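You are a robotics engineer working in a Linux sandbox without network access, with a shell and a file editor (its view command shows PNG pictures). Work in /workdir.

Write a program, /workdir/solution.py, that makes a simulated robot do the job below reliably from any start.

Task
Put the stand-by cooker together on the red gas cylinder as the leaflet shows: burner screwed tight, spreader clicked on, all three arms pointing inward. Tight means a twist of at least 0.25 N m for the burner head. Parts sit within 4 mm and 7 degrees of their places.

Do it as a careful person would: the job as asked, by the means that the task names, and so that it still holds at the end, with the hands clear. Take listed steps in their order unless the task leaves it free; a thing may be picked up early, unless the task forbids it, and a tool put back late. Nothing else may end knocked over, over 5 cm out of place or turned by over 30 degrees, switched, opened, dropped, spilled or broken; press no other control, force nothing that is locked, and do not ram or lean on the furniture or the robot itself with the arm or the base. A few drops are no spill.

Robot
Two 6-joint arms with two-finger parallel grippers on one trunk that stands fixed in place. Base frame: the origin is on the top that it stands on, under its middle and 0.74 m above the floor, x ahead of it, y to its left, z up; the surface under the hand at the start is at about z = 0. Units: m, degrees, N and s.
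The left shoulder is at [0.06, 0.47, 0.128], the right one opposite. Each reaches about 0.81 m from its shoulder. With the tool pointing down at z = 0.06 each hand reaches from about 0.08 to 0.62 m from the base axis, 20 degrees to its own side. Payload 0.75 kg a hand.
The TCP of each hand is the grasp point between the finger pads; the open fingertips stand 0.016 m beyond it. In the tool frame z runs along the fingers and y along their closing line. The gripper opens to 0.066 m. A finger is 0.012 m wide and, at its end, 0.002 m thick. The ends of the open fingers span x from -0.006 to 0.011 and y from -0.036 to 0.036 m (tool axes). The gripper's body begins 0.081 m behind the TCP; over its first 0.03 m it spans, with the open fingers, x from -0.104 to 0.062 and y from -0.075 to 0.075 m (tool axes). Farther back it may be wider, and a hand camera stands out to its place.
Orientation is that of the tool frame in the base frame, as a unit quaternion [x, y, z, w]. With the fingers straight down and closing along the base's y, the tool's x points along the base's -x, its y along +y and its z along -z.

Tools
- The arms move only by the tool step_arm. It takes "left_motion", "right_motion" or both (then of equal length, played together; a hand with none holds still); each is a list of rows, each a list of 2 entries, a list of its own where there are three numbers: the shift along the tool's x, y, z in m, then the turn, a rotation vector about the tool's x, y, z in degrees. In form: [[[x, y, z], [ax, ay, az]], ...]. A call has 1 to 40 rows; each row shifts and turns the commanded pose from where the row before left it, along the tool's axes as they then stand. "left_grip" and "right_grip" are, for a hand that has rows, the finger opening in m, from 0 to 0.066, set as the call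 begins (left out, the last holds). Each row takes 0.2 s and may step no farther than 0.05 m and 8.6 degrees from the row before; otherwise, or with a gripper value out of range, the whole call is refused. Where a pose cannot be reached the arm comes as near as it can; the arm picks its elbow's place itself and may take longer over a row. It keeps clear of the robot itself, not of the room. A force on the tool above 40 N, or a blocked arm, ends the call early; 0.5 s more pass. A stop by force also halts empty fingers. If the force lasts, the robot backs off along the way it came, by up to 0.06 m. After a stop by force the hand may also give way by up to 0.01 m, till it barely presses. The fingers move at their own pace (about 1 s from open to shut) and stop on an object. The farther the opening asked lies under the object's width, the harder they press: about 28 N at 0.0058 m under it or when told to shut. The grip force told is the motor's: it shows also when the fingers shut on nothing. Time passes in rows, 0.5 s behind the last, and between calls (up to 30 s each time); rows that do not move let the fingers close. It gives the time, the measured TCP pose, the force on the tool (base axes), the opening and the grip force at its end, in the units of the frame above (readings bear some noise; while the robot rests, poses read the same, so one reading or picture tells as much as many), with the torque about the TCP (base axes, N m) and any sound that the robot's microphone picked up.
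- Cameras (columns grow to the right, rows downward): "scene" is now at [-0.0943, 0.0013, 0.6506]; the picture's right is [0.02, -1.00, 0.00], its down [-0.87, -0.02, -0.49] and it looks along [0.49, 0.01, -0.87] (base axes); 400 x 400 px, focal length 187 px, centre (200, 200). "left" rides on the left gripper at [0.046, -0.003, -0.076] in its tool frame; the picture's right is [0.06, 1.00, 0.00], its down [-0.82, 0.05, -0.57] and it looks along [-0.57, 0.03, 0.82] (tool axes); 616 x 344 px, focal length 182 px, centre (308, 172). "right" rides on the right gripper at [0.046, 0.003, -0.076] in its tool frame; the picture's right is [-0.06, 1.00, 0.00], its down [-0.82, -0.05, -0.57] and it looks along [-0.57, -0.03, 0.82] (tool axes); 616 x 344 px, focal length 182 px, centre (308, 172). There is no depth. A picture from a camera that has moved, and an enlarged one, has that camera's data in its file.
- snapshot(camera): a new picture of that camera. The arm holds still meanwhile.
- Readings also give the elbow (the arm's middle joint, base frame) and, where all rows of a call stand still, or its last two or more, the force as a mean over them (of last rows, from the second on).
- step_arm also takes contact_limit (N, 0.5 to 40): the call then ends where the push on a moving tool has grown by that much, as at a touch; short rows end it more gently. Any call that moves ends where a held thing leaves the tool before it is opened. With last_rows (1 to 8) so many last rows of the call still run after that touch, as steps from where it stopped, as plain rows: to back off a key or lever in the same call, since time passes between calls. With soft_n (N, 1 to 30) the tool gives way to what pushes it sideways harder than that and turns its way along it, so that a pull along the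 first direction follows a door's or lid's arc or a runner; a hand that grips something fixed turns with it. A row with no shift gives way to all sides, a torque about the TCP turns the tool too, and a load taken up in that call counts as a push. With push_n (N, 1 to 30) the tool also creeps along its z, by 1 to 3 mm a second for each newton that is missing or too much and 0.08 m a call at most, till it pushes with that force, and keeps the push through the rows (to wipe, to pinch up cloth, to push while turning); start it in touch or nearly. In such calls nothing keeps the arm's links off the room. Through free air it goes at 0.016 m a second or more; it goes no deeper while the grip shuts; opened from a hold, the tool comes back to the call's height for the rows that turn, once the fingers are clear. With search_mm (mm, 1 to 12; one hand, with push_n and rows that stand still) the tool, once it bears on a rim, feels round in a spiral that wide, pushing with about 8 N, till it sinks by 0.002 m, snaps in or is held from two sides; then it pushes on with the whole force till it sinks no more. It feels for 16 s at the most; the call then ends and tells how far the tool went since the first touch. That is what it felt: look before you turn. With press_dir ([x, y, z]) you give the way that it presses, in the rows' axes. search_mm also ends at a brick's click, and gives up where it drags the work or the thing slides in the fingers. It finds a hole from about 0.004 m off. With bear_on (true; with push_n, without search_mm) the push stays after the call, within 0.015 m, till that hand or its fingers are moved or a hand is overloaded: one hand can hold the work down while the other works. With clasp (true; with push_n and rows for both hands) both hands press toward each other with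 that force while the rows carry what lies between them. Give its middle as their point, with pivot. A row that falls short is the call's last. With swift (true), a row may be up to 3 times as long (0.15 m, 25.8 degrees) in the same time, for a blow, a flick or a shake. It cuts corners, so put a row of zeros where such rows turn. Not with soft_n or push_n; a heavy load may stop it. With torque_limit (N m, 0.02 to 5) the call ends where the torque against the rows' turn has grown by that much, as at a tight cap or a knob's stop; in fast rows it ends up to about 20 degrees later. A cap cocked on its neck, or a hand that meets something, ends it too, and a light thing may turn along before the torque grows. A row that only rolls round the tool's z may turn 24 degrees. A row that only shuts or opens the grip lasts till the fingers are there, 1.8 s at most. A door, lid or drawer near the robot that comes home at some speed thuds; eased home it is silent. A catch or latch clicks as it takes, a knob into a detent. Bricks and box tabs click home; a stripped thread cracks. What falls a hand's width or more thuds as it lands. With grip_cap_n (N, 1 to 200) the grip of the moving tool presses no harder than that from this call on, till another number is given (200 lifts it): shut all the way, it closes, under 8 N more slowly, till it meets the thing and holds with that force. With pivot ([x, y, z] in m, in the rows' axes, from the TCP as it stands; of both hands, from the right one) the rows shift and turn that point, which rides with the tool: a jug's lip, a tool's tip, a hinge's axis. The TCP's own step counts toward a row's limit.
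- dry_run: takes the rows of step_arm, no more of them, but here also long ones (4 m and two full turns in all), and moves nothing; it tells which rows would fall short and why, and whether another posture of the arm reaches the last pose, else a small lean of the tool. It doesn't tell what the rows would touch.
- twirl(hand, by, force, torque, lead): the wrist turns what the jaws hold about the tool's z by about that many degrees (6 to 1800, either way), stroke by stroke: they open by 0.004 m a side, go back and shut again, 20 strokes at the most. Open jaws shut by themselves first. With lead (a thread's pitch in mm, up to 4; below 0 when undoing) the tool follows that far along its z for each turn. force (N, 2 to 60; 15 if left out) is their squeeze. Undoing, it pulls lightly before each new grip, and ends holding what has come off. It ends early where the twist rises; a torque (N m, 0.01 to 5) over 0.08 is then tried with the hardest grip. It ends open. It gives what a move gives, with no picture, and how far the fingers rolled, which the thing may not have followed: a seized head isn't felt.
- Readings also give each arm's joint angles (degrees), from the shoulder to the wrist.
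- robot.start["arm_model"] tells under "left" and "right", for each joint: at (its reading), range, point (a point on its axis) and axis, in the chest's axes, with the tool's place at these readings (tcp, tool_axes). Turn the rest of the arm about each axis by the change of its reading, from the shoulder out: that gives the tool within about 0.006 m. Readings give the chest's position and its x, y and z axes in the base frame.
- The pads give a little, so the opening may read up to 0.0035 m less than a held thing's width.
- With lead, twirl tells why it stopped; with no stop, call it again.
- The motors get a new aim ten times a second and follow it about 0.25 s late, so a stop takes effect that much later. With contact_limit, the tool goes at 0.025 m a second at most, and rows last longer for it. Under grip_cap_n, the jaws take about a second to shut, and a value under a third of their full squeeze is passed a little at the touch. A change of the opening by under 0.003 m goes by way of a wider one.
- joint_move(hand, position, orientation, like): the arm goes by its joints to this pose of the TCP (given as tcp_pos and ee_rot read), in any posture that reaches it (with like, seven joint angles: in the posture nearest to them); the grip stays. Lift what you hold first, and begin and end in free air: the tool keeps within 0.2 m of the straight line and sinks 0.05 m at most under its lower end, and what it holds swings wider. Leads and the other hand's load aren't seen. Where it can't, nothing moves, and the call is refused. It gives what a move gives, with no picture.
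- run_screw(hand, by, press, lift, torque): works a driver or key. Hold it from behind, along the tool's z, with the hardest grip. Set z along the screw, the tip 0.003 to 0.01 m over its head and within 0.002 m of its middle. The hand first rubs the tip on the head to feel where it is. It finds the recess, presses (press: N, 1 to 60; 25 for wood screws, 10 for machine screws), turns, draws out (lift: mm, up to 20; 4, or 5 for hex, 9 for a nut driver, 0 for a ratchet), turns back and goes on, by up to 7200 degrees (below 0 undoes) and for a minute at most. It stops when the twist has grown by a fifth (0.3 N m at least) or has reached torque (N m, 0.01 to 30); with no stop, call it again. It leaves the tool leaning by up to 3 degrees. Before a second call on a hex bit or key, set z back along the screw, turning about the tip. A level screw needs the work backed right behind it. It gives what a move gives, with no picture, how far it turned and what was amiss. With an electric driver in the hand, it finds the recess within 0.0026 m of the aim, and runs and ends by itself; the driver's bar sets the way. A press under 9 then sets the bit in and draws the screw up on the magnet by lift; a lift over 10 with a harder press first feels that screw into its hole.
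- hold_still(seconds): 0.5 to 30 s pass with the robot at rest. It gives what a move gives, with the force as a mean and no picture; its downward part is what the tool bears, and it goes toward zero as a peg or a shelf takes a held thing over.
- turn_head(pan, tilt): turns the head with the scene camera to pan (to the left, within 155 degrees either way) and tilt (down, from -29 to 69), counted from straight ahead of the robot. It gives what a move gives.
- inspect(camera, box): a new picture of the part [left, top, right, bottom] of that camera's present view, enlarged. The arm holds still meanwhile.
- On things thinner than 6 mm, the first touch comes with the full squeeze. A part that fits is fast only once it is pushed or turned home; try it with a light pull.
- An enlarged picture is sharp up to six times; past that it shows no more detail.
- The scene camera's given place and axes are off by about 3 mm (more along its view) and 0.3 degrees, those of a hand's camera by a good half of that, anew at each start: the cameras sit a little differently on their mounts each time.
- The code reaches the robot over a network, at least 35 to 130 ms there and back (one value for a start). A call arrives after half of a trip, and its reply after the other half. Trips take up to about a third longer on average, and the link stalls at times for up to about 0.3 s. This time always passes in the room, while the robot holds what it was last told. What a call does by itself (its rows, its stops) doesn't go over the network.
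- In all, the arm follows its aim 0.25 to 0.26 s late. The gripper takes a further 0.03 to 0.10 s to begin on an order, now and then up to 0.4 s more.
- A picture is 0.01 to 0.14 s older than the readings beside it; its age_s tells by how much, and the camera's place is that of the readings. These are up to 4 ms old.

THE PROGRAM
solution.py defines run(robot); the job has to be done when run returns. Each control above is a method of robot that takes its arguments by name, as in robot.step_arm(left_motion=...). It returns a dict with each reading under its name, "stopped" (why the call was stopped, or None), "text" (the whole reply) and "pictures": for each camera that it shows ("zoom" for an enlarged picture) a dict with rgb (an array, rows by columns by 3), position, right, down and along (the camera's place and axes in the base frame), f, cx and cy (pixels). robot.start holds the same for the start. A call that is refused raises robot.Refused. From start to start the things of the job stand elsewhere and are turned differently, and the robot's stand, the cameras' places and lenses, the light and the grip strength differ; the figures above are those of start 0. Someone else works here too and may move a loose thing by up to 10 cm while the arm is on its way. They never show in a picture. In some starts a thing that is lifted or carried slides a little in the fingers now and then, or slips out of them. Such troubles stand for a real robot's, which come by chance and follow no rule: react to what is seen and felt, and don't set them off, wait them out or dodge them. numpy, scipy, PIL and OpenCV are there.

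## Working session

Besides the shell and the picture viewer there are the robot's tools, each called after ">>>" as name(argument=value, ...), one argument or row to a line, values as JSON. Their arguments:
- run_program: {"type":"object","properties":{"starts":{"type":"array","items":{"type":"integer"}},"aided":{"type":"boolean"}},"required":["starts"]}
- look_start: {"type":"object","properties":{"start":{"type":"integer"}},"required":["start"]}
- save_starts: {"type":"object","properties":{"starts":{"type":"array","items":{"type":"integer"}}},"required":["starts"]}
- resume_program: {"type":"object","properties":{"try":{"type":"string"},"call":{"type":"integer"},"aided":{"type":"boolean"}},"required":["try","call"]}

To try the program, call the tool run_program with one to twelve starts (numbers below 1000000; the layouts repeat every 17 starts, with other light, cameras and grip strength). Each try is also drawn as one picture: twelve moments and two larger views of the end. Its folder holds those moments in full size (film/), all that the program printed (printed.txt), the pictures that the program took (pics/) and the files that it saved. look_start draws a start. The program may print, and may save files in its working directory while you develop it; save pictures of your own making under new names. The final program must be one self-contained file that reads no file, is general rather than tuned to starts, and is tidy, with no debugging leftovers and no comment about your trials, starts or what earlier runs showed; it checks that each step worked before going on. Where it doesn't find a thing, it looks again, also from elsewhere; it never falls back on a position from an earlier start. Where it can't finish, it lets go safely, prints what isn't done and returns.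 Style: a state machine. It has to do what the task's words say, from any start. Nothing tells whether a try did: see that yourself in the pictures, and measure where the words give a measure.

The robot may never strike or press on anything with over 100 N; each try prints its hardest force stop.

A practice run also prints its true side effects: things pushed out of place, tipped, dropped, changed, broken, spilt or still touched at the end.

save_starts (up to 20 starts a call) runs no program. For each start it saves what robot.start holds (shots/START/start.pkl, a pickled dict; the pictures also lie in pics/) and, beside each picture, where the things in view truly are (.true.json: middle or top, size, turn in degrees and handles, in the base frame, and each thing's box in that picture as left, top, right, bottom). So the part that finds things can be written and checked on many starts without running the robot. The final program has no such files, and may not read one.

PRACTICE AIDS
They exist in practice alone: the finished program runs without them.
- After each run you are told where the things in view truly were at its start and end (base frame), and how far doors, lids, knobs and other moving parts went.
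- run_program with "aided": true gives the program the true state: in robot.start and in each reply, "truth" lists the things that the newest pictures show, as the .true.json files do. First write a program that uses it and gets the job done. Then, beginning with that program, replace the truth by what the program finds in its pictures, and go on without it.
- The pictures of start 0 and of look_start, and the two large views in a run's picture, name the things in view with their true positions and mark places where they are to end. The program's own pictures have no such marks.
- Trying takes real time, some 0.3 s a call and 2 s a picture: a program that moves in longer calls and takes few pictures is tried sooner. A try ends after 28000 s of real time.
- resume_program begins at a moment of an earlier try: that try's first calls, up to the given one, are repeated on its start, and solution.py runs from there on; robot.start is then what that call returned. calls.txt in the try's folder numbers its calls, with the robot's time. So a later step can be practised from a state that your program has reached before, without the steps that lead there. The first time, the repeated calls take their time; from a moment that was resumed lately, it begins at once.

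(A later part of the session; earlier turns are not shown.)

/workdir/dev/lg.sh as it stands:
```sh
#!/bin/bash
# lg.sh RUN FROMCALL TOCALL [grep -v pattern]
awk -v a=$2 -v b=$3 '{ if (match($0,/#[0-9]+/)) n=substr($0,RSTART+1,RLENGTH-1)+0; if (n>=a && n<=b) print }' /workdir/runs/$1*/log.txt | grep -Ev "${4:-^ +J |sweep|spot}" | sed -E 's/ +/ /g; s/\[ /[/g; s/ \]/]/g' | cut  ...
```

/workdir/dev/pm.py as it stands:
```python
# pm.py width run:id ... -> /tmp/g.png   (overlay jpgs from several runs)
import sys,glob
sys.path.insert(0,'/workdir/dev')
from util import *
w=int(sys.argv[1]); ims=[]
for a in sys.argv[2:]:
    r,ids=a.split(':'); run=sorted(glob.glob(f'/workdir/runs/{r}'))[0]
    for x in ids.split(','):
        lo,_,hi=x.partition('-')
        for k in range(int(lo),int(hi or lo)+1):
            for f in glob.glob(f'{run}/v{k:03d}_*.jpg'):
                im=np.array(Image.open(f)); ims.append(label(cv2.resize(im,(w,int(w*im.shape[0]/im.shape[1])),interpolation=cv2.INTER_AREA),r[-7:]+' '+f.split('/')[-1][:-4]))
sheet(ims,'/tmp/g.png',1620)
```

View /tmp/g.png

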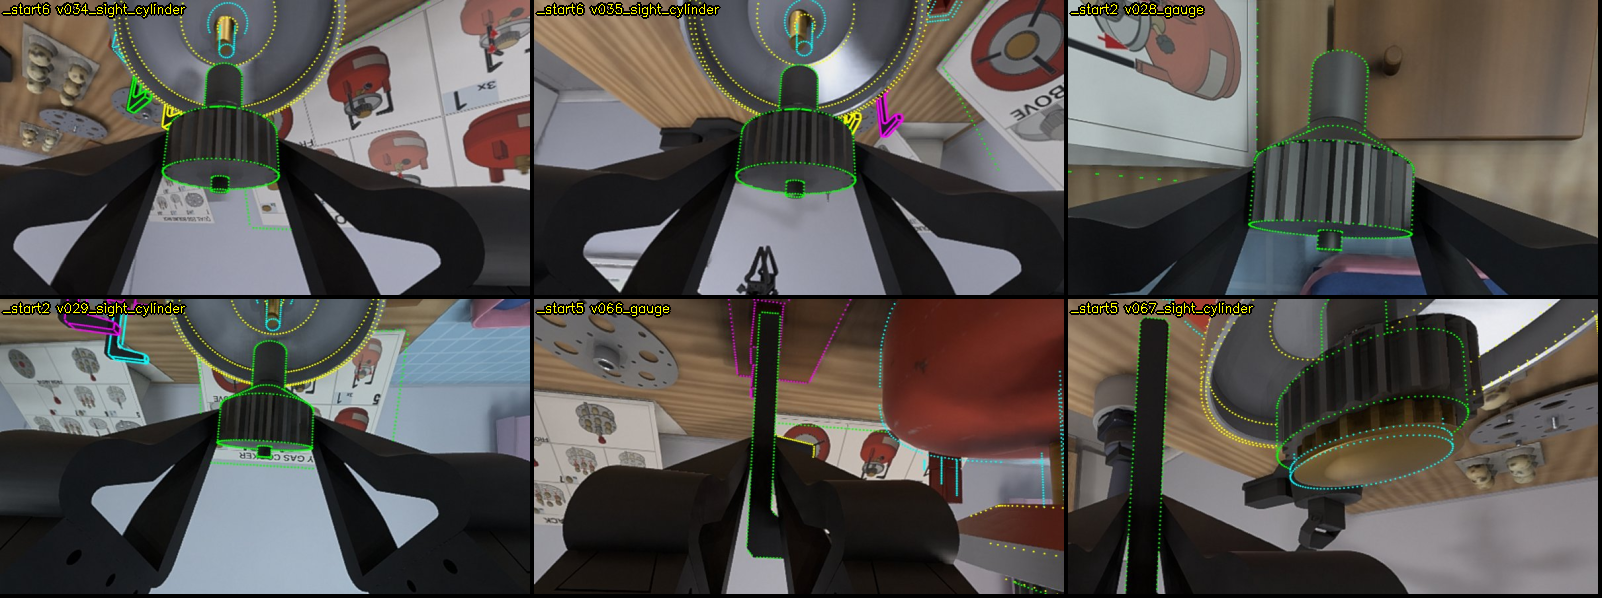

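```bash
cd /workdir; grep -E '^==|^!!' runs/029_start0/log.txt | sed -E 's/ +/ /g' | cut -c1-150 | tail -32; W=170 dev/lg.sh 029_start0 262 312 '^ +J |sweep|spot' | tail -75
```

```text
== click #198 t=398 real=420
== release #199 t=402 real=424
== check #201 t=406 real=427
== choose #203 t=406 real=431
== pick #203 t=406 real=432 right pot support arm grasp[ 0. 0. 72. 0. 160. 0.] place[-37.5 -65. 0. 0. 0. 60. ]
== carry #217 t=433 real=452
== mate #221 t=441 real=461 right pot support arm grasp[ 0. 0. 72. 0. 160. 0.] place[-37.5 -65. 0. 0. 0. 60. ]
== lower #232 t=452 real=473
== release #238 t=457 real=480
== check #240 t=462 real=483
== choose #242 t=462 real=489
== pick #242 t=462 real=490 right pot support arm grasp[ 0. 0. 72. -102.8 102.8 39.5] place[-37.5 65. 0. 0. 0. -60. ]
== carry #252 t=484 real=504
== mate #256 t=495 real=515 right pot support arm grasp[ 0. 0. 72. -102.8 102.8 39.5] place[-37.5 65. 0. 0. 0. -60. ]
== lower #294 t=538 real=557
== release #300 t=544 real=565
== check #302 t=548 real=569
!! check Setback('the pot support arm is not in its place')
== recover #304 t=548 real=573
== survey #306 t=556 real=575
== calibrate #315 t=560 real=596
== choose #315 t=560 real=596
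== pick #315 t=560 real=596 right pot support arm grasp[ 0. 0. 72. 97.5 97.5 -45.5] place[ 75. 0. 0. 0. 0. 180.]
== carry #325 t=589 real=610
!! carry Lost('the cylinder is not where it was')
== recover #327 t=597 real=616
== survey #328 t=599 real=618
== calibrate #337 t=604 real=647
== choose #337 t=604 real=647
== carry #337 t=604 real=647
!! carry Lost('the cylinder is not where it was')
== give_up #339 t=626 real=652
 #262 r step4 t=504 p=[274.6 102.1 232.1] F=[1.5 5.1 1.] tw=-0.02 r=44.3 w=9.3 
 #263 r step4 t=505 p=[275.3 101.6 234.1] F=[2.2 9.8 0.4] tw=-0.03 r=44.2 w=9.3 
 #264 r step4 t=506 p=[275.1 102.3 232.8] F=[1.6 9.7 2.5] tw=-0.06 r=44.5 w=9.3 
 #265 r step4 t=508 p=[274.6 101.9 232.3] F=[1.8 6.9 1.7] tw=0.00 r=44.7 w=9.3 
 refine ['pot supp 0.96 [0. -0. 0. -0. -0. 0.]', 'cylinder 0.76 [-0.5 -0.1 0.4 0. 0. -0.1]'] v080
 LOOK [-0.4 -0.8 158.5] tilt [-0.5 0.5 -0.6]
 #268 r step4 t=510 p=[274.9 100.8 233.2] F=[1. 4.9 -3.7] tw=-0.02 r=44.6 w=9.3 
 #269 r step4 t=511 p=[275. 101.5 233.] F=[-0.3 0.8 -1.2] tw=0.02 r=44.7 w=9.3 
 #270 r step4 t=513 p=[274.9 101.8 232.8] F=[1.9 7.8 2.3] tw=-0.01 r=44.7 w=9.3 
 #271 r step4 t=514 p=[274.8 101.3 232.8] F=[1.8 6.7 -2.4] tw=0.07 r=44.8 w=9.3 
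 #272 r step4 t=516 p=[274.3 100.8 235.1] F=[2.3 12.8 0.] tw=0.06 r=44.8 w=9.3 
 #273 r step4 t=517 p=[274.5 101.5 234.9] F=[1.1 7.7 1.5] tw=-0.01 r=44.9 w=9.3 
 refine ['pot supp 0.94 [0. -0. 0. -0. -0. 0.]', 'cylinder 0.78 [0.1 -0.1 -0. 0. 0.1 -0.1]'] v081
 LOOK [-1.2 -0.9 161.1] tilt [-0.1 1.1 -0.5]
 #276 r step4 t=519 p=[275.7 99.7 233.1] F=[0.7 1.8 -0.4] tw=0.03 r=45.1 w=9.3 
 #277 r step4 t=521 p=[275.7 99.7 233.3] F=[0.2 -2.3 -2.4] tw=0.02 r=45.4 w=9.3 
 #278 r step4 t=522 p=[275.6 100.8 233.5] F=[0.5 4.8 0.8] tw=-0.06 r=45.9 w=9.3 
 #279 r step4 t=524 p=[276.1 99.5 232.5] F=[-1.3 -3.8 -3.1] tw=0.04 r=45.7 w=9.3 
 #280 r step4 t=525 p=[276.4 100.3 233.4] F=[1.4 6.1 -2.] tw=-0.06 r=45.8 w=9.3 
 #281 r step4 t=526 p=[276.2 100.9 233.3] F=[0.1 2.1 -0.8] tw=-0.06 r=46.2 w=9.3 
 refine ['pot supp 0.95 [0. -0. 0. -0. -0. 0.]', 'cylinder 0.78 [0.2 0.4 0.2 0.1 0.1 -0.2]'] v082
 LOOK [-0.7 -0.7 159.3] tilt [-0.1 1.8 -1.1]
 #284 r step4 t=528 p=[277.1 98.4 229.7] F=[-1.9 -5.5 -5.1] tw=0.02 r=46.1 w=9.3 
 #285 r step5 t=530 p=[276.7 100.3 234.7] F=[2.4 13.4 0.] tw=-0.07 r=46.4 w=9.3 
 #286 r step4 t=532 p=[275.8 99.6 233.] F=[0.3 1.3 -1.7] tw=0.05 r=46.3 w=9.3 
 #287 r step4 t=533 p=[276.9 99.7 233.6] F=[2.2 10.2 0.2] tw=-0.04 r=46.3 w=9.3 
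 #288 r step4 t=534 p=[276.8 100.6 233.1] F=[1.3 8.5 2.7] tw=-0.05 r=46.7 w=9.3 
 #289 r step4 t=536 p=[276.6 100.6 233.] F=[1.9 10.7 4.] tw=-0.01 r=46.6 w=9.3 
 refine ['pot supp 0.96 [0. -0. 0. -0. -0. 0.]', 'cylinder 0.79 [-0.2 0.2 -0.2 0.1 0.1 -0.2]'] v083
 LOOK [-1.1 -0.7 159.] tilt [0. 2.4 -1.]
 #292 r step7 t=538 p=[275.7 100.5 224.] F=[-1.3 -6.3 -1.1] tw=-0.01 r=46.8 w=9.3 
 refine ['pot supp 0.95 [-0.1 -0. 0. -0. 0.1 -0.]', 'cylinder 0.72 [-0.5 -0.1 0.2 -0. -0. -0.]'] v084
 LOOK [-0.5 -2.3 149.8] tilt [-1. 1.8 -1.2]
== lower #294 t=538 real=557
 #295 r step8 t=541 p=[273.1 102.7 212.] F=[-0.7 0.9 2.4] tw=-0.02 r=47.3 w=9.3 
 refine ['pot supp 0.92 [0.1 -0. 0. -0. -0.1 0.]', 'cylinder 0.71 [0.2 -0.1 0.1 -0.1 -0. -0.]'] v085
 LOOK [-1. -2.3 137.8] tilt [-0.2 -0.3 -0.1]
 #298 r step6 t=544 p=[273.1 102.3 207.5] F=[1.1 13.4 0.9] tw=-0.03 r=48.1 w=9.3 
 refine ['pot supp 0.92 [-0. -0. 0. -0. 0. 0.]', 'cylinder 0.73 [-0.2 -0.4 -0.3 -0.1 -0.1 -0.]'] v086
 LOOK [-1. -2.2 133.8] tilt [-0.3 -0. -0.2]
== release #300 t=544 real=565
 #301 r step1 {'right_grip': 0.018} t=546 p=[276.5 101.3 210.4] F=[3. 14.8 1.2] tw=-0.04 r=48.0 w=18.3 ['heard: thud']
 #302 r step11 t=548 p=[235. 67.8 269.3] F=[2.8 11.3 3.4] tw=-0.01 r=49.2 w=18.3 
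== check #302 t=548 real=569
 sight cylinder [321.6 44.2 1. -0.1 0.4 9.6] moved [0.5 -0.2 -0.2] v087
 fathom 0.26 [-0.7 -2.1 126.3 0. 0.7 -0.] v088
!! check Setback('the pot support arm is not in its place')
== recover #304 t=548 real=573
 #305 r step1 {'right_grip': 0.0303} t=553 p=[234.8 67.7 269.6] F=[0. 5.7 3.2] tw=-0.02 r=49.4 w=30.3 
 #306 r step10 t=556 p=[202. 41.4 314.1] F=[-0.2 1.3 -3.7] tw=0.01 r=49.5 w=30.3 
== survey #306 t=556 real=575
 #307 r step22 t=560 p=[200.5 -453.8 331.5] F=[3.7 1.4 3.1] tw=-0.08 r=6.0 w=30.3 
```

```bash
cd /workdir; W=170 dev/lg.sh 029_start0 238 261 '^ +J |sweep|spot|#[0-9]+ [lr] step' | tail -22;  python3 dev/pm.py 530 029_start0:72-74,77,79,84,86,87,88
```

```text
== release #238 t=457 real=480
== check #240 t=462 real=483
 sight cylinder [321.7 45.6 0.8 0.2 0.2 8.4] moved [0.4 0.1 -0.1] v071
 fathom 0.6 [0.2 0.4 128.3 0.4 0.5 0.1] v072
== choose #242 t=462 real=489
== pick #242 t=462 real=490 right pot support arm grasp[0. 0. 72. -102.8 102.8 39.5] place[-37.5 65. 0. 0. 0. -60.]
 sight arm holder [273.7 -170.3 2.4 0.5 -0.1 93.8] moved [2. 1.8 -0.5] v073
 refine ['arm hold 0.88 [0.5 0.1 0.1 -0. -0.2 -0.2]'] v074
 refine ['arm hold 0.79 [-0.2 -0. 0.3 0.2 -0.2 -0.]'] v075
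 gauge 0.82 [-0.5 0. 1. -0. -0.5 -0.] -> [-0.7 -0.2 1. -0.3 0.1 0.3] v076
== carry #252 t=484 real=504
 sight cylinder [322. 44.9 1.1 0.2 0.2 8.5] moved [0.3 -0.7 0.3] v077
 gauge 0.86 [-0.7 -0.2 1. -0.3 0.1 0.3] -> [-0.9 -0.2 1.1 -0.3 0.3 0.2] v078
== mate #256 t=495 real=515 right pot support arm grasp[0. 0. 72. -102.8 102.8 39.5] place[-37.5 65. 0. 0. 0. -60.]
 refine ['pot supp 0.93 [0.1 -0.1 -0. -0. -0.1 0.]', 'cylinder 0.79 [-0.2 -0. -0.2 -0. 0.1 -0.1]'] v079
 LOOK [-0.8 -0.5 163.3] tilt [-0.3 0.1 -0.2]
```

View /tmp/g.png

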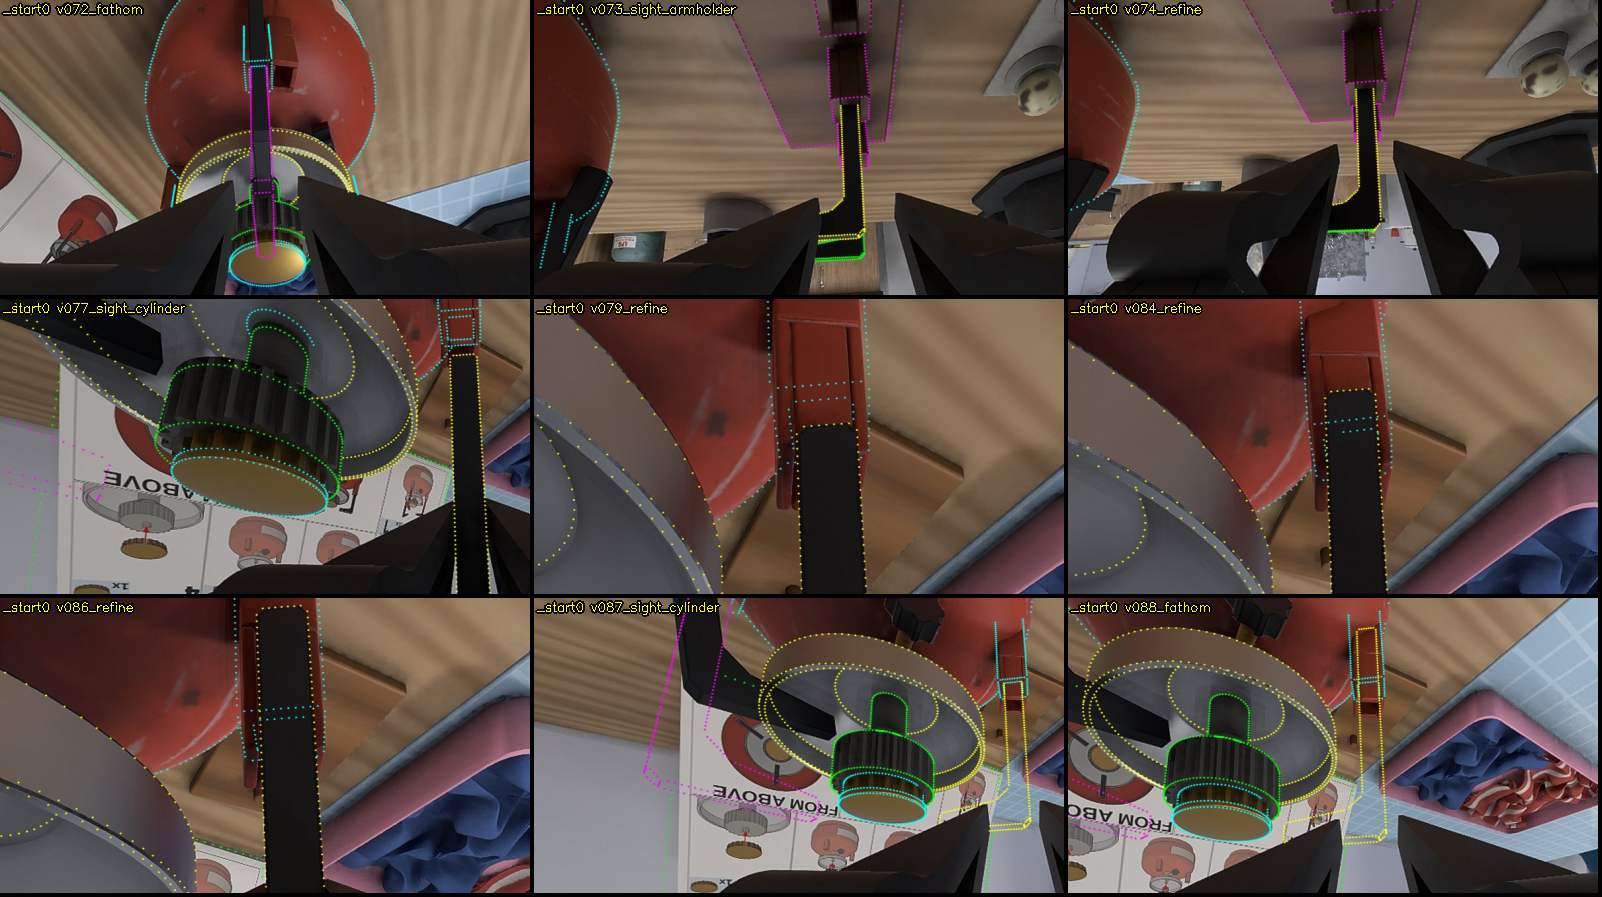

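```bash
cd /workdir; grep -E '^==|sight cyl|spot cyl|calibrated' runs/029_start0/log.txt | sed -E 's/ +/ /g' | cut -c1-110 | head -42 | grep -v -E '== (choose|lower|release|mate)'; grep -n -A14 -m1 '== screw' runs/029_start0/log.txt >/dev/null; awk '/== screw/,/== choose/' runs/029_start0/log.txt | grep -E "refine|torque|tw=0.[2-9]" | sed -E 's/ +/ /g' | cut -c1-150
```

```text
== survey #0 t=0 real=0
 spot cylinder True [320.4 43.7 0. -0.2 0.1 3.9]
== calibrate #14 t=9 real=53
 calibrated right 1.5 [-0.7 0.1 0.1 0.6 -0.4 1. 0.2 0.1 -2. -0.3 0.5 0.4] mount [ 0.9 -2.1 0.4 -0.1 0. 0.1]
 calibrated left 2.3 [ 0.8 -0. -1. 1.1 -0.1 6. 1.1 0. -2.2 10.7 6. -1.2] mount [ 0.8 -0.9 -0.1 -0.1 -0. 0.1]
== pick #31 t=70 real=127 left wind shield grasp[ -55. -0. 36. -127.3 127.3 0. ] place[ 0. 0. 0. 0. 0. -60.]
== carry #45 t=106 real=148
 sight cylinder [322.5 44.9 0.3 0.2 -0.5 3.7] moved [2.2 1.2 0.3] v014
== check #66 t=138 real=179
 sight cylinder [321.8 45. 0.4 0.4 -0.2 3.8] moved [-0.6 0.8 -0.8] v020
== pick #68 t=138 real=182 left burner head grasp[ -1.7 0. 51.7 0. 160. 0. ] place[ 0. 0. 0. -0. -0. -90.]
== carry #80 t=157 real=195
 sight cylinder [319. 45.7 1.2 0.3 0.5 3.4] moved [-2.8 0.7 0.8] v027
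== check #98 t=179 real=218
 sight cylinder [320.1 45.8 0.5 0.5 -0. 3.4] moved [ 0.9 -0. -0.8] v033
== screw #100 t=179 real=221
 sight cylinder [321.6 46. -0.1 0.4 -0.5 3.7] moved [ 1.5 0.2 -0.5] v035
== tighten #144 t=327 real=351
== pick #150 t=338 real=362 left flame spreader grasp[ 1.6 0. 18.4 -0. -170. -0. ] place[ 0. 0. 0. 0. 0. 80.]
== carry #161 t=357 real=377
 sight cylinder [320.4 47.6 1.3 0.5 -0. 4. ] moved [ 0.8 1.3 -0.1] v047
== click #198 t=398 real=420
== check #201 t=406 real=427
 sight cylinder [320.7 47. 0.6 0.3 -0.1 7.7] moved [-0.2 -0.3 -1.1] v057
== pick #203 t=406 real=432 right pot support arm grasp[ 0. 0. 72. 0. 160. 0.] place[-37.5 -65. 0. 0. 0. 60. ]
== carry #217 t=433 real=452
 sight cylinder [322. 45.2 0.7 -0.1 0.1 8.6] moved [ 1.3 -1.8 0.1] v064
 refine ['cylinder 0.75 [-0.8 0.1 1. 0.1 0.1 0. ]'] v036
 refine ['cylinder 0.71 [ 0.1 -0.2 0.3 -0. 0. -0.1]'] v037
 refine ['cylinder 0.73 [-0.4 0.1 0.1 0.1 0.1 -0. ]'] v038
 #112 l step40 {'torque_limit': 0.2} t=212 p=[319.3 43.7 218.2] F=[ 3.6 -4.8 -0.3] tw=0.05 r=-119.5 w=50.8 
 #113 l step9 {'torque_limit': 0.2} t=214 p=[319.2 44.2 218.3] F=[ 1.8 -3.5 -3.7] tw=0.08 r=-165.3 w=50.8 
 refine ['cylinder 0.70 [-0.1 -0.1 -0.3 -0.1 0.1 0. ]'] v039
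 #120 l step40 {'torque_limit': 0.2} t=243 p=[320.2 44. 219.8] F=[ 5.1 -8.5 2.6] tw=0.03 r=-120.5 w=51.1 
 #121 l step9 {'torque_limit': 0.2} t=245 p=[320. 43.7 219.8] F=[ 6.8 -10.9 5.1] tw=0.04 r=-165.7 w=51.1 
 refine ['cylinder 0.72 [-0.2 0.1 0.2 0. 0. 0. ]'] v040
 #128 l step40 {'torque_limit': 0.2} t=272 p=[320.5 43.8 218.4] F=[ 6.2 -9.6 3.1] tw=0.07 r=-120.7 w=50.1 
 #129 l step9 {'torque_limit': 0.2} t=274 p=[320.2 43.3 218.4] F=[-0.5 2.9 -2.6] tw=0.05 r=-166.0 w=50.1 
 refine ['cylinder 0.73 [-0.1 0.1 0.1 0. 0.1 0. ]'] v041
 #136 l step40 {'torque_limit': 0.2} t=299 p=[320.9 44. 220.7] F=[ 8.4 -11. 3.9] tw=0.04 r=-120.8 w=51.0 
 #137 l step9 {'torque_limit': 0.2} t=302 p=[320.3 42.9 220.6] F=[ 7.5 -12.4 4.6] tw=0.05 r=-165.9 w=51.0 
 refine ['cylinder 0.74 [-0.6 0.3 0.1 0.2 0.1 -0.2]'] v042
 #144 l step40 {'torque_limit': 0.2} t=327 p=[320.6 45.3 220.8] F=[ 6.9 -9.6 9.1] tw=-0.49 r=-34.0 w=50.3 stopped in row 29 (left hand): the torque gr
 #147 l step4 t=331 p=[320.7 45.3 220.9] F=[-3.1 4.1 -2.8] tw=0.38 r=-34.0 w=50.2 
 #148 l step4 t=333 p=[320.6 45.3 220.8] F=[ 3.7 -7.5 5. ] tw=0.64 r=-34.8 w=50.2 
```

```bash
cd /workdir; awk '/== screw/,/== pick/' runs/029_start1/log.txt | grep -E "^==|^!!|refine|torque|tw=0.[2-9]|sight|spot cyl" | sed -E 's/ +/ /g' | cut -c1-150; grep -B8 -A3 '^!! carry' runs/029_start1/log.txt | grep -v " J " | sed -E 's/ +/ /g' | cut -c1-190
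```

```text
== screw #147 t=226 real=279
 sight cylinder [351.2 147.8 1.3 -0.1 0.1 28.8] moved [ 0. -0.9 -0.1] v047
 refine ['cylinder 0.78 [-0. 0.1 0.9 -0. 0.1 -0. ]'] v048
 refine ['cylinder 0.74 [-0.3 -0.6 -0.7 -0.2 0. -0.4]'] v049
 refine ['cylinder 0.75 [-0.1 -0. 0. -0. 0. -0. ]'] v050
 #158 l step40 {'torque_limit': 0.2} t=261 p=[351.6 148.3 219.8] F=[-3.9 4.1 -0.9] tw=0.06 r=-144.3 w=50.8 
 #159 l step40 {'torque_limit': 0.2} t=270 p=[352.1 148.9 221.3] F=[-2.9 2.6 0.4] tw=-0.12 r=80.9 w=50.5 
 #160 l step18 {'torque_limit': 0.2} t=273 p=[352.2 148.1 220.9] F=[ 3.2 -3.9 7.1] tw=-0.07 r=175.1 w=50.5 
 refine ['cylinder 0.84 [-0.9 -0. 0.4 0.1 0.3 0.9]'] v051
 #168 l step40 {'torque_limit': 0.2} t=285 p=[352.6 151.3 216.7] F=[-0.7 -3.6 0. ] tw=-0.02 r=175.2 w=49.9 
 #169 l step14 {'torque_limit': 0.2} t=288 p=[357.8 153.8 216.3] F=[-11.3 8.1 -1.3] tw=0.05 r=97.2 w=49.9 
 refine ['cylinder 0.62 [ 1.7 2.1 0.4 0.1 0.8 -2.6]'] v052
 #175 l step40 {'torque_limit': 0.2} t=310 p=[367.4 159.7 220. ] F=[-0.2 1.8 -2.2] tw=0.04 r=-174.7 w=50.3 
 #176 l step40 {'torque_limit': 0.2} t=310 p=[367.4 159.7 220. ] F=[-1.6 3.3 -1.3] tw=0.07 r=-174.7 w=50.3 
 #177 l step32 {'torque_limit': 0.2} t=316 p=[362. 160.6 220.7] F=[-3.4 3.6 -2.6] tw=0.10 r=-174.7 w=50.5 
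 refine ['cylinder 0.25 [ 1. 0. -0.2 -0.1 0.3 0.1]'] v053
!! screw Lost('the cylinder is not where it was')
== recover #181 t=328 real=370
== survey #183 t=330 real=373
 spot cylinder True [364.7 159. -0. 0.2 -0.9 10.3]
== calibrate #194 t=331 real=403
== choose #194 t=331 real=403
== screw #194 t=331 real=403
 sight cylinder [361.1 159.2 0.9 0.2 0.5 10.7] moved [-3.5 0.2 0.9] v054
 refine ['cylinder 0.79 [-0.1 0.5 0.8 0. -0. 0.1]'] v055
 refine ['cylinder 0.80 [-0.1 -0.1 -0.1 0. 0. -0.1]'] v056
 refine ['cylinder 0.76 [-0.2 0.3 0.1 0. 0.1 -0.1]'] v057
 refine ['cylinder 0.76 [ 0.4 0.2 -0.1 0.1 -0. 0. ]'] v058
 #217 l step40 {'torque_limit': 0.2} t=380 p=[372.7 177.4 221.6] F=[-5.2 5.5 -8.3] tw=0.06 r=104.2 w=50.5 stopped in row 12 (left hand): the torque gr
== tighten #217 t=380 real=440
 refine ['cylinder 0.28 [ 0.1 -0.4 0.3 0.3 -0.3 1.3]'] v059
!! screw Lost('the cylinder is not where it was')
== recover #234 t=404 real=465
== survey #236 t=408 real=467
 spot cylinder True [375. 173.5 0. 0.1 -0.9 -4.4]
== calibrate #246 t=413 real=489
== choose #246 t=413 real=489
== screw #246 t=413 real=489
 sight cylinder [373.2 173.5 0.6 -0.1 -0.1 -4. ] moved [-1.8 0. 0.6] v060
 refine ['cylinder 0.76 [-0.6 0.6 1. 0.2 0.2 0.1]'] v061
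 refine ['cylinder 0.81 [ 0.1 -0.1 -0.3 -0.1 0. 0.1]'] v062
 refine ['cylinder 0.81 [ 0.1 -0.3 -0.1 -0. -0. -0.2]'] v063
 #260 l step40 {'torque_limit': 0.2} t=459 p=[374. 173.8 220.6] F=[-1.7 1. 0.2] tw=0.07 r=-108.3 w=50.9 
 #261 l step9 {'torque_limit': 0.2} t=462 p=[373.9 173.5 220.4] F=[-7. 6.7 -0.5] tw=0.01 r=-153.8 w=50.9 
 refine ['cylinder 0.84 [-0. -0.2 -0.2 -0.1 -0. 0.1]'] v064
 #268 l step40 {'torque_limit': 0.2} t=488 p=[373.1 175.2 216.8] F=[-7.6 8.7 -0.3] tw=0.04 r=-109.1 w=51.3 
 #269 l step9 {'torque_limit': 0.2} t=490 p=[373. 175.3 216.4] F=[-3.7 6.3 0.3] tw=0.03 r=-154.1 w=51.3 
 refine ['cylinder 0.84 [ 0.1 1.4 0.3 -0.1 -0. 1. ]'] v065
 #276 l step40 {'torque_limit': 0.2} t=518 p=[373.3 176.5 216.8] F=[-8.2 7.5 -2.4] tw=0.02 r=-109.2 w=50.4 
 #277 l step9 {'torque_limit': 0.2} t=520 p=[374.3 177.3 216.8] F=[-4.2 5.5 -1. ] tw=0.04 r=-154.3 w=50.4 
 refine ['cylinder 0.83 [ 0.7 1.7 -0.2 -0.1 0.1 0.1]'] v066
 #284 l step40 {'torque_limit': 0.2} t=547 p=[374.8 178.5 218.8] F=[0.3 1. 0.6] tw=0.00 r=-109.9 w=51.1 stopped in row 40 (left hand): the torque grew
== tighten #284 t=547 real=597
 refine ['cylinder 0.74 [ 0.1 1.8 0.7 0. -0. 1. ]'] v067
 #305 l step40 {'torque_limit': 0.2} t=585 p=[374.2 179. 219.1] F=[ 1.8 -0.2 -2.5] tw=-0.01 r=136.1 w=50.8 stopped in row 7 (left hand): the torque gr
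== tighten #305 t=585 real=635
 refine ['cylinder 0.73 [ 0.5 1.5 -0.4 0. -0. 0.8]'] v068
 #325 l step40 {'torque_limit': 0.2} t=614 p=[374.7 179.7 219. ] F=[-1.5 1.1 -3.6] tw=-0.16 r=154.7 w=51.1 stopped in row 4 (left hand): the torque gr
== tighten #325 t=614 real=662
 #328 l step4 t=618 p=[374.7 179.7 219. ] F=[ 1.4 -3.5 1. ] tw=0.23 r=151.6 w=51.1 
 #329 l step4 t=619 p=[374.7 179.7 219. ] F=[ 2.1 -2. 5.3] tw=0.32 r=150.3 w=51.1 
 #330 l step4 t=620 p=[374.7 179.8 219. ] F=[ 3.3 -3.9 6.2] tw=0.37 r=148.3 w=51.1 
 #331 l step4 t=622 p=[374.7 179.8 219. ] F=[ 3.3 -3. 6.3] tw=0.42 r=147.0 w=51.1 
 #332 l step4 t=623 p=[374.7 179.9 219. ] F=[ 4.1 -5.5 7.3] tw=0.53 r=145.4 w=51.1 
 #333 l step4 t=625 p=[374.6 179.9 219. ] F=[ 3. -3.8 6.7] tw=0.55 r=143.7 w=51.1 
 #334 l step4 t=626 p=[374.6 179.9 219. ] F=[ 5.2 -4.9 6.4] tw=0.64 r=142.1 w=51.1 
== choose #336 t=630 real=676
== pick #336 t=630 real=676 left flame spreader grasp[ -0. 0. 18.5 0. 180. 0. ] place[ 0. 0. 0. 0. 0. -80.]
 gauge 0.65 [-2.6 0. 0.1 -0. -0.4 -0. ] -> [-2.7 -0.2 0.1 -0.7 1.1 0.4] v136
== carry #612 t=994 real=1030
 #613 l step25 t=1002 p=[336.3 255.4 276.4] F=[-11.3 13.3 29.9] tw=0.17 r=-117.0 w=9.1 
 sweep 1x1083 1.0s [(0.43, [379.0, 178.0, 1.0]), (0.43, [378.0, 175.0, -0.0]), (0.37, [377.0, 172.0, -2.0])]
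 sight cylinder [378.6 178.5 0.9 0.4 0.1 2.3] moved [ 4.6 -1.5 -0.5] v137
 #615 l step5 t=1005 p=[337.4 255.3 275.6] F=[-1.7 1.7 1.3] tw=-0.08 r=-114.6 w=9.1 stopped in row 4 (left hand): the force on the tool passed its limit at 40 N (the readings 
!! carry Setback('the left hand was stopped: stopped in row 4 (left hand): the force on the tool passed its limit at 40 N (the readings are from after the stop); the commanded pose is now th
== recover #615 t=1005 real=1044
 #616 l step9 t=1007 p=[339.3 255.8 321.4] F=[-5.9 3.7 -5.8] tw=0.04 r=-109.1 w=9.0 
```

```bash
cd /workdir; grep -E '^== (pick|mate)' runs/029_start1/log.txt | sed -E 's/ +/ /g' | cut -c1-150 | tail -12;  W=150 dev/lg.sh 029_start1 598 612 '^ +J |sweep|spot' ; ls runs/029_start1/film; python3 dev/pm.py 530 029_start1:132-140
```

```text
== pick #31 t=72 real=125 left wind shield grasp[ -55. -0. 36. -127.3 127.3 0. ] place[ 0. 0. 0. -0. -0. -160.]
== mate #45 t=115 real=155 left wind shield grasp[ -55. -0. 36. -127.3 127.3 0. ] place[ 0. 0. 0. -0. -0. -170.]
== pick #69 t=138 real=179 left burner head grasp[ -1.7 0. 51.7 0. 160. 0. ] place[0. 0. 0. 0. 0. 0.]
== mate #83 t=165 real=201 left burner head grasp[ -1.7 0. 51.7 0. 160. 0. ] place[ 0. 0. 0. -0. -0. -160.]
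== pick #336 t=630 real=676 left flame spreader grasp[ -0. 0. 18.5 0. 180. 0. ] place[ 0. 0. 0. 0. 0. -80.]
== mate #365 t=673 real=709 left flame spreader grasp[ -0. 0. 18.5 0. 180. 0. ] place[ 0. 0. 0. 0. 0. -60.]
== pick #406 t=719 real=755 right pot support arm grasp[ 0. 0. 66. 0. 140. 0.] place[-37.5 -65. 0. 0. 0. 60. ]
== mate #425 t=754 real=783 right pot support arm grasp[ 0. 0. 66. 0. 140. 0.] place[-37.5 -65. 0. 0. 0. 60. ]
== pick #507 t=845 real=884 left pot support arm grasp[ 0. 0. 66. 0. 180. 0.] place[ 75. 0. 0. 0. 0. 180.]
== mate #525 t=889 real=918 left pot support arm grasp[ 0. 0. 66. 0. 180. 0.] place[ 75. 0. 0. 0. 0. 180.]
== pick #592 t=960 real=1002 left pot support arm grasp[ 0. 0. 72. 107.3 107.3 -33.8] place[-37.5 65. 0. 0. 0. -60. ]
== mate #632 t=1034 real=1086 left pot support arm grasp[ 0. 0. 72. 107.3 107.3 -33.8] place[-37.5 65. 0. 0. 0. -60. ]
 #598 l step7 {'contact_limit': 18} t=978 p=[239.5 -121.2 93.] F=[-2.3 11.7 -0.1] tw=-0.03 r=63.4 w=28.2 
 refine ['arm hold 0.90 [0. -0.8 0.5 0.1 -0.1 0.1]'] v133
 #600 l step5 t=980 p=[241.8 -120.9 93.3] F=[-1.3 -5.9 0.7] tw=0.03 r=63.3 w=28.1 
 #601 l step4 t=981 p=[242.5 -119.8 92.7] F=[-1.9 5.9 -2.] tw=-0.01 r=63.1 w=28.1 
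 #602 l step4 t=982 p=[242.5 -119.7 92.5] F=[-0.6 2.1 -1.4] tw=-0.01 r=62.7 w=28.1 
 #603 l step4 t=984 p=[243. -121.6 93.8] F=[-1.2 -1.5 -0.8] tw=0.00 r=62.9 w=28.2 
 #604 l step4 t=985 p=[245.7 -117.8 90.4] F=[-1.1 8. 0.2] tw=0.00 r=63.1 w=28.1 
 #605 l step4 t=987 p=[244. -120.6 92.4] F=[0. -5.6 -1.8] tw=-0.03 r=63.0 w=28.2 
 refine ['arm hold 0.90 [1.1 -2.8 -0. 0.2 -0. -0.2]'] v134
 #607 l step4 t=988 p=[245.3 -122. 93.6] F=[-0.6 -2.9 -0.4] tw=-0.02 r=63.0 w=28.1 
 #608 l step4 t=990 p=[246.3 -120.9 93.] F=[-0.9 4.2 0.8] tw=-0.02 r=62.9 w=28.1 
 refine ['arm hold 0.90 [0.2 -2.1 0.4 0.1 -0. -0.4]'] v135
 #610 l step1 {'left_grip': 0} t=991 p=[248.3 -118.9 90.8] F=[-2.2 10.1 -0.4] tw=-0.06 r=62.5 w=9.2 
 #611 l step11 t=994 p=[251.5 -116.2 145.1] F=[0. -2.4 -6.9] tw=0.02 r=57.0 w=9.1 
 gauge 0.65 [-2.6 0. 0.1 -0. -0.4 -0.] -> [-2.7 -0.2 0.1 -0.7 1.1 0.4] v136
== carry #612 t=994 real=1030
00_0s.png
01_39s.png
02_92s.png
03_145s.png
04_204s.png
05_296s.png
06_369s.png
07_488s.png
08_676s.png
09_886s.png
10_984s.png
11_1077s.png
```

View /tmp/g.png

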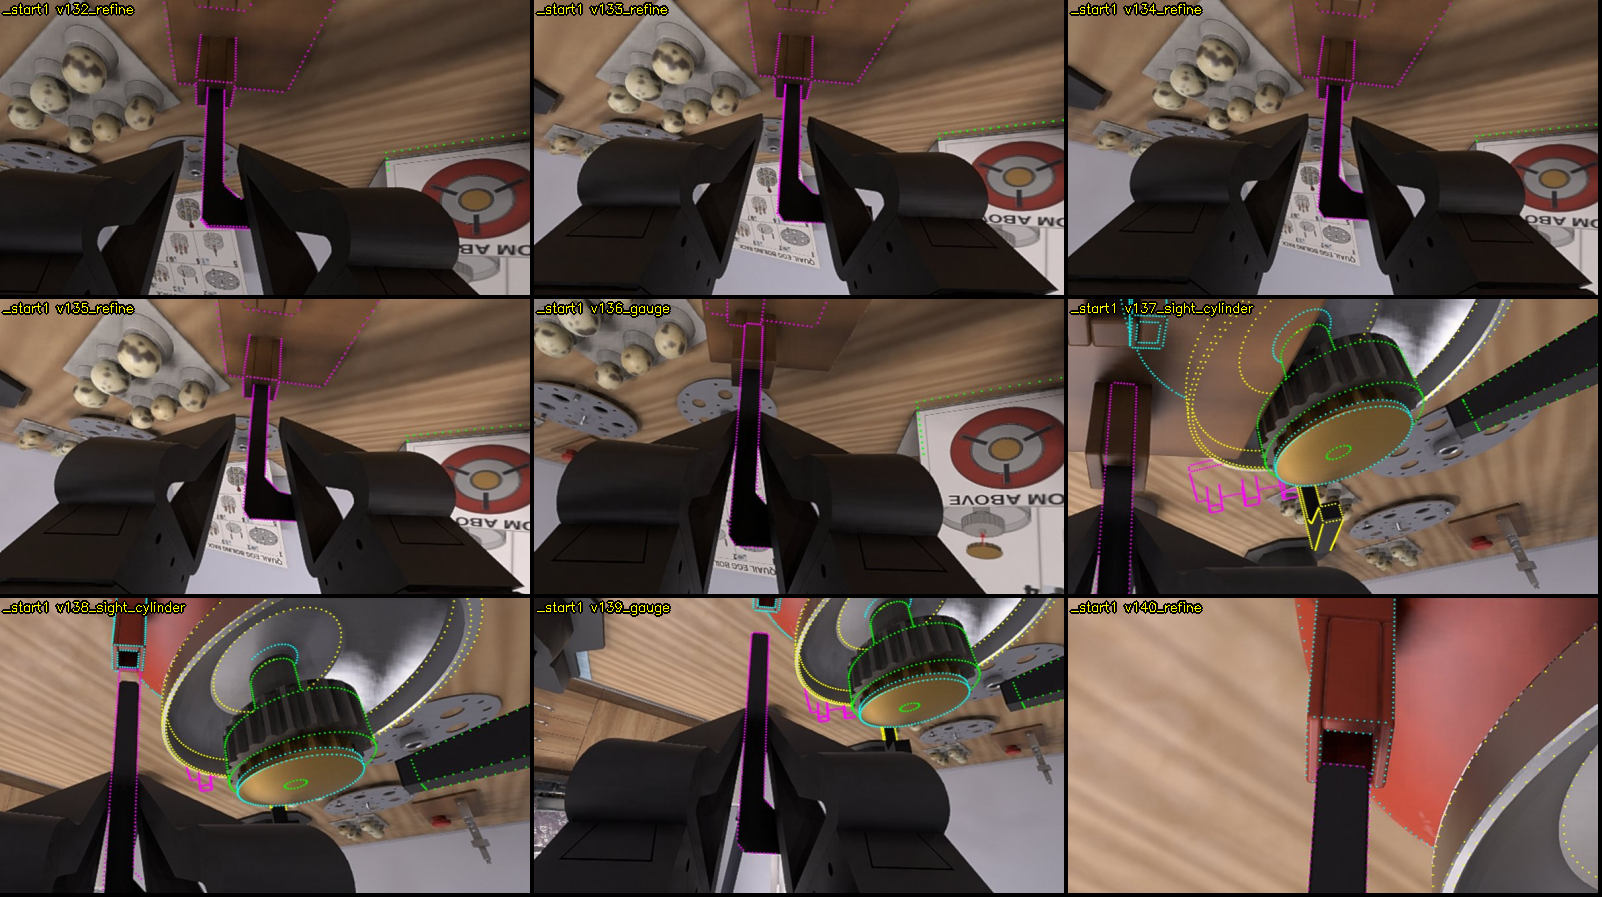

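```bash
cd /workdir; grep -E '^==|^!!|sight cyl|spot (cyl|flame)|heard|gauge' runs/029_start4/log.txt | sed -E 's/ +/ /g' | cut -c1-165 | grep -v -E '== (choose|lower|release|check|calibrate|recover)' | head -70
```

```text
== survey #0 t=0 real=0
 spot cylinder True [218.8 -38.4 0. 0. 1.2 8.4]
 spot flame spreader True [356.3 185.2 4. -2.2 3.2 0. ]
== pick #34 t=80 real=125 left wind shield grasp[ -55. -0. 36. -127.3 127.3 0. ] place[ 0. 0. 0. 0. 0. -80.]
 gauge 0.62 [ 0. -0. 1. 0. -0.3 0. ] -> [ 0.1 0.7 2.1 -0.4 -0. 0. ] v012
== carry #44 t=109 real=144
 sight cylinder [221.4 -38.7 -0.5 -0.1 0. 8.6] moved [ 2.6 -0.4 -0.5] v013
 gauge 0.59 [ 0.1 0.7 2.1 -0.4 -0. 0. ] -> [-0.4 0.8 1.3 -0.5 0.8 -0.1] v014
== mate #48 t=121 real=157 left wind shield grasp[ -55. -0. 36. -127.3 127.3 0. ] place[ 0. 0. 0. 0. 0. -80.]
 gauge 0.72 [-0. -0.5 0.8 -0.7 1. -0.1] -> [ 2.6 0.6 -1.7 -1.3 -0.3 -0.2] v019
 gauge 0.72 [ 2.6 0.9 -1.6 -0.7 -0. -0.2] -> [ 2.5 0.9 -1.4 -0.6 0.1 -0.2] v025
 sight cylinder [221. -38.3 -0.2 0.2 0.4 8.6] moved [-1. -0. -0.7] v034
== pick #147 t=225 real=277 right burner head grasp[ -1.7 0. 51.7 0. 160. 0. ] place[0. 0. 0. 0. 0. 0.]
 gauge 0.59 [-1.1 0. -0.4 -0. 0. -0. ] -> [-1.1 -0. -0.1 0.1 -0. -0. ] v039
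== carry #158 t=248 real=291
 sight cylinder [221.1 -36.1 0.2 0.8 -0.1 8.3] moved [0.2 2.2 0.4] v040
 gauge 0.64 [-1.1 -0. -0.1 0.1 -0. -0. ] -> [-1.1 -0. -0.1 0. -0.1 -0. ] v041
== mate #162 t=255 real=300 right burner head grasp[ -1.7 0. 51.7 0. 160. 0. ] place[0. 0. 0. 0. 0. 0.]
 sight cylinder [220.4 -38. 0.3 0.3 0.1 8.3] moved [-0.2 -1.4 0. ] v047
== screw #189 t=282 real=332
 sight cylinder [219.6 -40.1 0.2 -0.1 0.5 8.4] moved [-0.8 -2.2 -0.1] v049
== tighten #232 t=426 real=463
== pick #238 t=435 real=471 left flame spreader grasp[ -3.2 0. 17.9 0. 160. 0. ] place[ 0. 0. 0. -0. -0. -90.]
 gauge 0.79 [ 0.5 -0. 1.6 0. 0.9 0. ] -> [-0.2 0. 2.1 0.1 0.8 -0. ] v061
== carry #255 t=462 real=491
 #256 l step21 t=465 p=[315.6 48.7 226.4] F=[ 2.3 -5.2 3.7] tw=0.00 r=36.9 w=0.0 stopped in row 11 (left hand): the held thing left the tool; the commanded pose is n
!! carry Setback('the left hand was stopped: stopped in row 11 (left hand): the held thing left the tool; the commanded pose is now the measured one')
== survey #258 t=469 real=495
 spot cylinder False [220.7 -42.5 1.4 0.1 0.6 6.2]
 spot flame spreader True [261. 63.2 4. -1.9 5. -0. ]
== pick #269 t=474 real=533 left flame spreader grasp[ -3.2 0. 17.9 0. 160. 0. ] place[ 0. 0. 0. -0. -0. -90.]
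 gauge 0.85 [ 0.6 -0. 1.5 0. -0.6 0. ] -> [ 0.5 0.1 1.6 -0. -0.7 -0. ] v067
== carry #293 t=531 real=559
 sight cylinder [221.1 -55.2 0.1 0.3 0.9 7.2] moved [ 0.4 -12.7 -1.3] v068
 gauge 0.82 [ 0.5 0.1 1.6 -0. -0.7 -0. ] -> [ 0.7 0.1 1.7 -0. -0.8 -0. ] v069
== mate #297 t=538 real=568 left flame spreader grasp[ -3.2 0. 17.9 0. 160. 0. ] place[ 0. 0. 0. -0. -0. -90.]
 gauge 0.83 [ 0.8 0.2 1.6 0. -0.8 -0. ] -> [ 0.8 0.2 1.6 0. -0.7 -0. ] v074
 gauge 0.81 [ 0.8 0.2 1.6 0.1 -0.7 -0.1] -> [ 0.8 0.2 1.6 0.1 -0.7 -0.1] v079
== click #381 t=630 real=656
 #382 l step12 {'push_n': 14} t=633 p=[225. -51.9 236.9] F=[-0.5 2.4 16.4] tw=0.00 r=-12.2 w=42.1 ['heard: snap']
 sight cylinder [222.1 -55.6 0.1 0.2 0.7 7.5] moved [ 0.2 -1.1 -1. ] v086
== pick #386 t=637 real=667 right pot support arm grasp[ 0. 0. 60. 0. 180. 0.] place[ 75. 0. 0. 0. 0. 180.]
 gauge 0.68 [ 0.4 -0. -0.9 -0. 0.6 0. ] -> [ 9.2 0.1 -2.2 0.1 -18.5 0.5] v092
== carry #400 t=665 real=685
!! carry Setback('the pot support arm cannot be brought to its place')
== survey #401 t=668 real=687
 spot cylinder True [229.1 -57. 0. -0.4 -0.5 -1.2]
== carry #409 t=672 real=698
!! carry Setback('the pot support arm cannot be brought to its place')
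== survey #409 t=672 real=698
 spot cylinder True [229.8 -55.9 0. -0.1 -0.7 -0.9]
== carry #416 t=672 real=707
!! carry Setback('the pot support arm cannot be brought to its place')
== give_up #416 t=672 real=707
```

```bash
cd /workdir; W=150 dev/lg.sh 029_start4 386 400 '^ +J |sweep|spot' ; W=150 dev/lg.sh 029_start4 269 293 '^ +J |sweep|spot' | cut -c1-110 | head -24; python3 dev/pm.py 530 029_start4:87-92,62,63,68
```

```text
== choose #386 t=637 real=665
== pick #386 t=637 real=667 right pot support arm grasp[0. 0. 60. 0. 180. 0.] place[75. 0. 0. 0. 0. 180.]
 #387 l join0 t=642 p=[218.9 -36.4 287.3] F=[0.5 -0.3 -4.8] tw=-0.01 r=-12.0 w=56.2 
 #388 l step21 t=646 p=[203.4 446.8 336.5] F=[2.9 -0.2 3.4] tw=0.00 r=4.9 w=56.2 
 #389 r step15 {'right_grip': 0.028} t=650 p=[367.8 -231.9 148.5] F=[-4.3 -3.3 0.] tw=-0.04 r=-39.7 w=28.0 
 sight arm holder [370.4 -232.8 3.4 0.8 0. 74.] moved [0.5 2.1 3.4] v088
 #391 r step5 t=652 p=[369.2 -231.1 153.6] F=[-1.2 -1.4 -3.5] tw=-0.02 r=-40.6 w=28.0 
 #392 r step11 {'contact_limit': 18} t=656 p=[367.9 -233.4 97.2] F=[0.6 0.6 2.7] tw=0.07 r=-40.6 w=28.0 
 refine ['arm hold 0.87 [-0.4 -0.5 -0.2 -0. 0. -0.3]'] v089
 #394 r step7 {'contact_limit': 18} t=659 p=[369.1 -233.6 77.4] F=[0.9 0.1 2.4] tw=-0.02 r=-40.4 w=28.0 
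 refine ['arm hold 0.86 [0.1 -0.3 0.1 0.1 -0.1 0.3]'] v090
 #396 r step4 t=660 p=[371.3 -232.7 77.2] F=[2.3 -0.4 1.1] tw=0.03 r=-39.9 w=28.0 
 refine ['arm hold 0.87 [-0. 0. -0.1 -0. -0.1 0.]'] v091
 #398 r step1 {'right_grip': 0} t=662 p=[371.4 -232.4 77.2] F=[2.7 1.8 0.1] tw=0.06 r=-40.2 w=7.1 
 #399 r step10 t=665 p=[371. -232.6 135.] F=[1.9 0.9 -4.3] tw=-0.04 r=-39.7 w=7.1 
 gauge 0.68 [0.4 -0. -0.9 -0. 0.6 0.] -> [9.2 0.1 -2.2 0.1 -18.5 0.5] v092
== carry #400 t=665 real=685
!! carry Setback('the pot support arm cannot be brought to its place')
== recover #400 t=665 real=685
== calibrate #269 t=474 real=533
== choose #269 t=474 real=533
== pick #269 t=474 real=533 left flame spreader grasp[-3.2 0. 17.9 0. 160. 0.] place[0. 0. 0. -0. -0. -90.]
 #270 l step21 {'left_grip': 0.062} t=502 p=[272.1 84.2 66.1] F=[0.3 -0.4 3.4] tw=0.00 r=-73.6 w=61.7 
 sight flame spreader [266.8 65.1 0.7 0.3 0.8 -0.] moved [5.8 1.9 -3.3] v062
 #272 l step5 t=504 p=[276. 83.4 64.4] F=[5.4 -6.3 -1.] tw=0.06 r=-69.7 w=61.7 
 #273 l step8 {'contact_limit': 18} t=507 p=[270.2 75.7 38.8] F=[-1.1 3. 0.9] tw=-0.02 r=-69.6 w=61.7 
 refine ['flame sp 0.93 [0.4 0.1 0.3 0.2 -0.1 -0.]'] v063
 #275 l step7 {'contact_limit': 18} t=509 p=[268. 66.6 20.7] F=[-3. 5.5 1.4] tw=0.02 r=-69.6 w=61.7 
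 refine ['flame sp 0.92 [-0.1 0.5 -0.3 0.2 -0. -0.]'] v064
 #277 l step4 t=511 p=[268. 66.8 20.5] F=[-1.3 1.7 3.2] tw=-0.04 r=-69.9 w=61.7 
 #278 l step4 t=512 p=[267.9 67.1 20.4] F=[-2.7 2.5 3.] tw=-0.01 r=-70.0 w=61.8 
 #279 l step4 t=514 p=[267.9 67.2 20.5] F=[-3.7 3.1 5.] tw=-0.03 r=-70.3 w=61.8 
 #280 l step4 t=515 p=[268.2 67.1 20.6] F=[-3.3 3.6 6.1] tw=-0.01 r=-70.2 w=61.7 
 #281 l step4 t=516 p=[268.3 67.1 20.6] F=[-3.3 3.5 7.4] tw=-0.02 r=-70.2 w=61.9 
 #282 l step4 t=518 p=[268.3 67.2 20.6] F=[-4.6 4. 7.8] tw=-0.08 r=-70.5 w=61.9 
 refine ['flame sp 0.93 [-0. -0. 0.2 0.2 0. -0.]'] v065
 #284 l step4 t=519 p=[268.3 67.3 20.7] F=[-4.7 3.4 7.5] tw=-0.09 r=-70.4 w=61.9 
 #285 l step4 t=521 p=[268.3 67.3 20.9] F=[-4.6 5.4 10.] tw=-0.02 r=-70.5 w=61.5 
 #286 l step4 t=522 p=[268.4 67.2 20.9] F=[-5.3 6.6 11.9] tw=0.01 r=-70.3 w=61.2 
 #287 l step4 t=524 p=[268.5 67.3 20.9] F=[-5.4 4.9 11.9] tw=-0.00 r=-70.4 w=61.2 
 #288 l step4 t=525 p=[268.5 67.4 21.] F=[-4.3 4.7 14.7] tw=-0.00 r=-70.3 w=61.4 
 #289 l step4 t=526 p=[268.6 67.3 21.] F=[-5.3 7.2 13.4] tw=0.06 r=-70.3 w=61.0 
 refine ['flame sp 0.92 [-0.1 0.1 0.2 0.1 -0.1 -0.]'] v066
```

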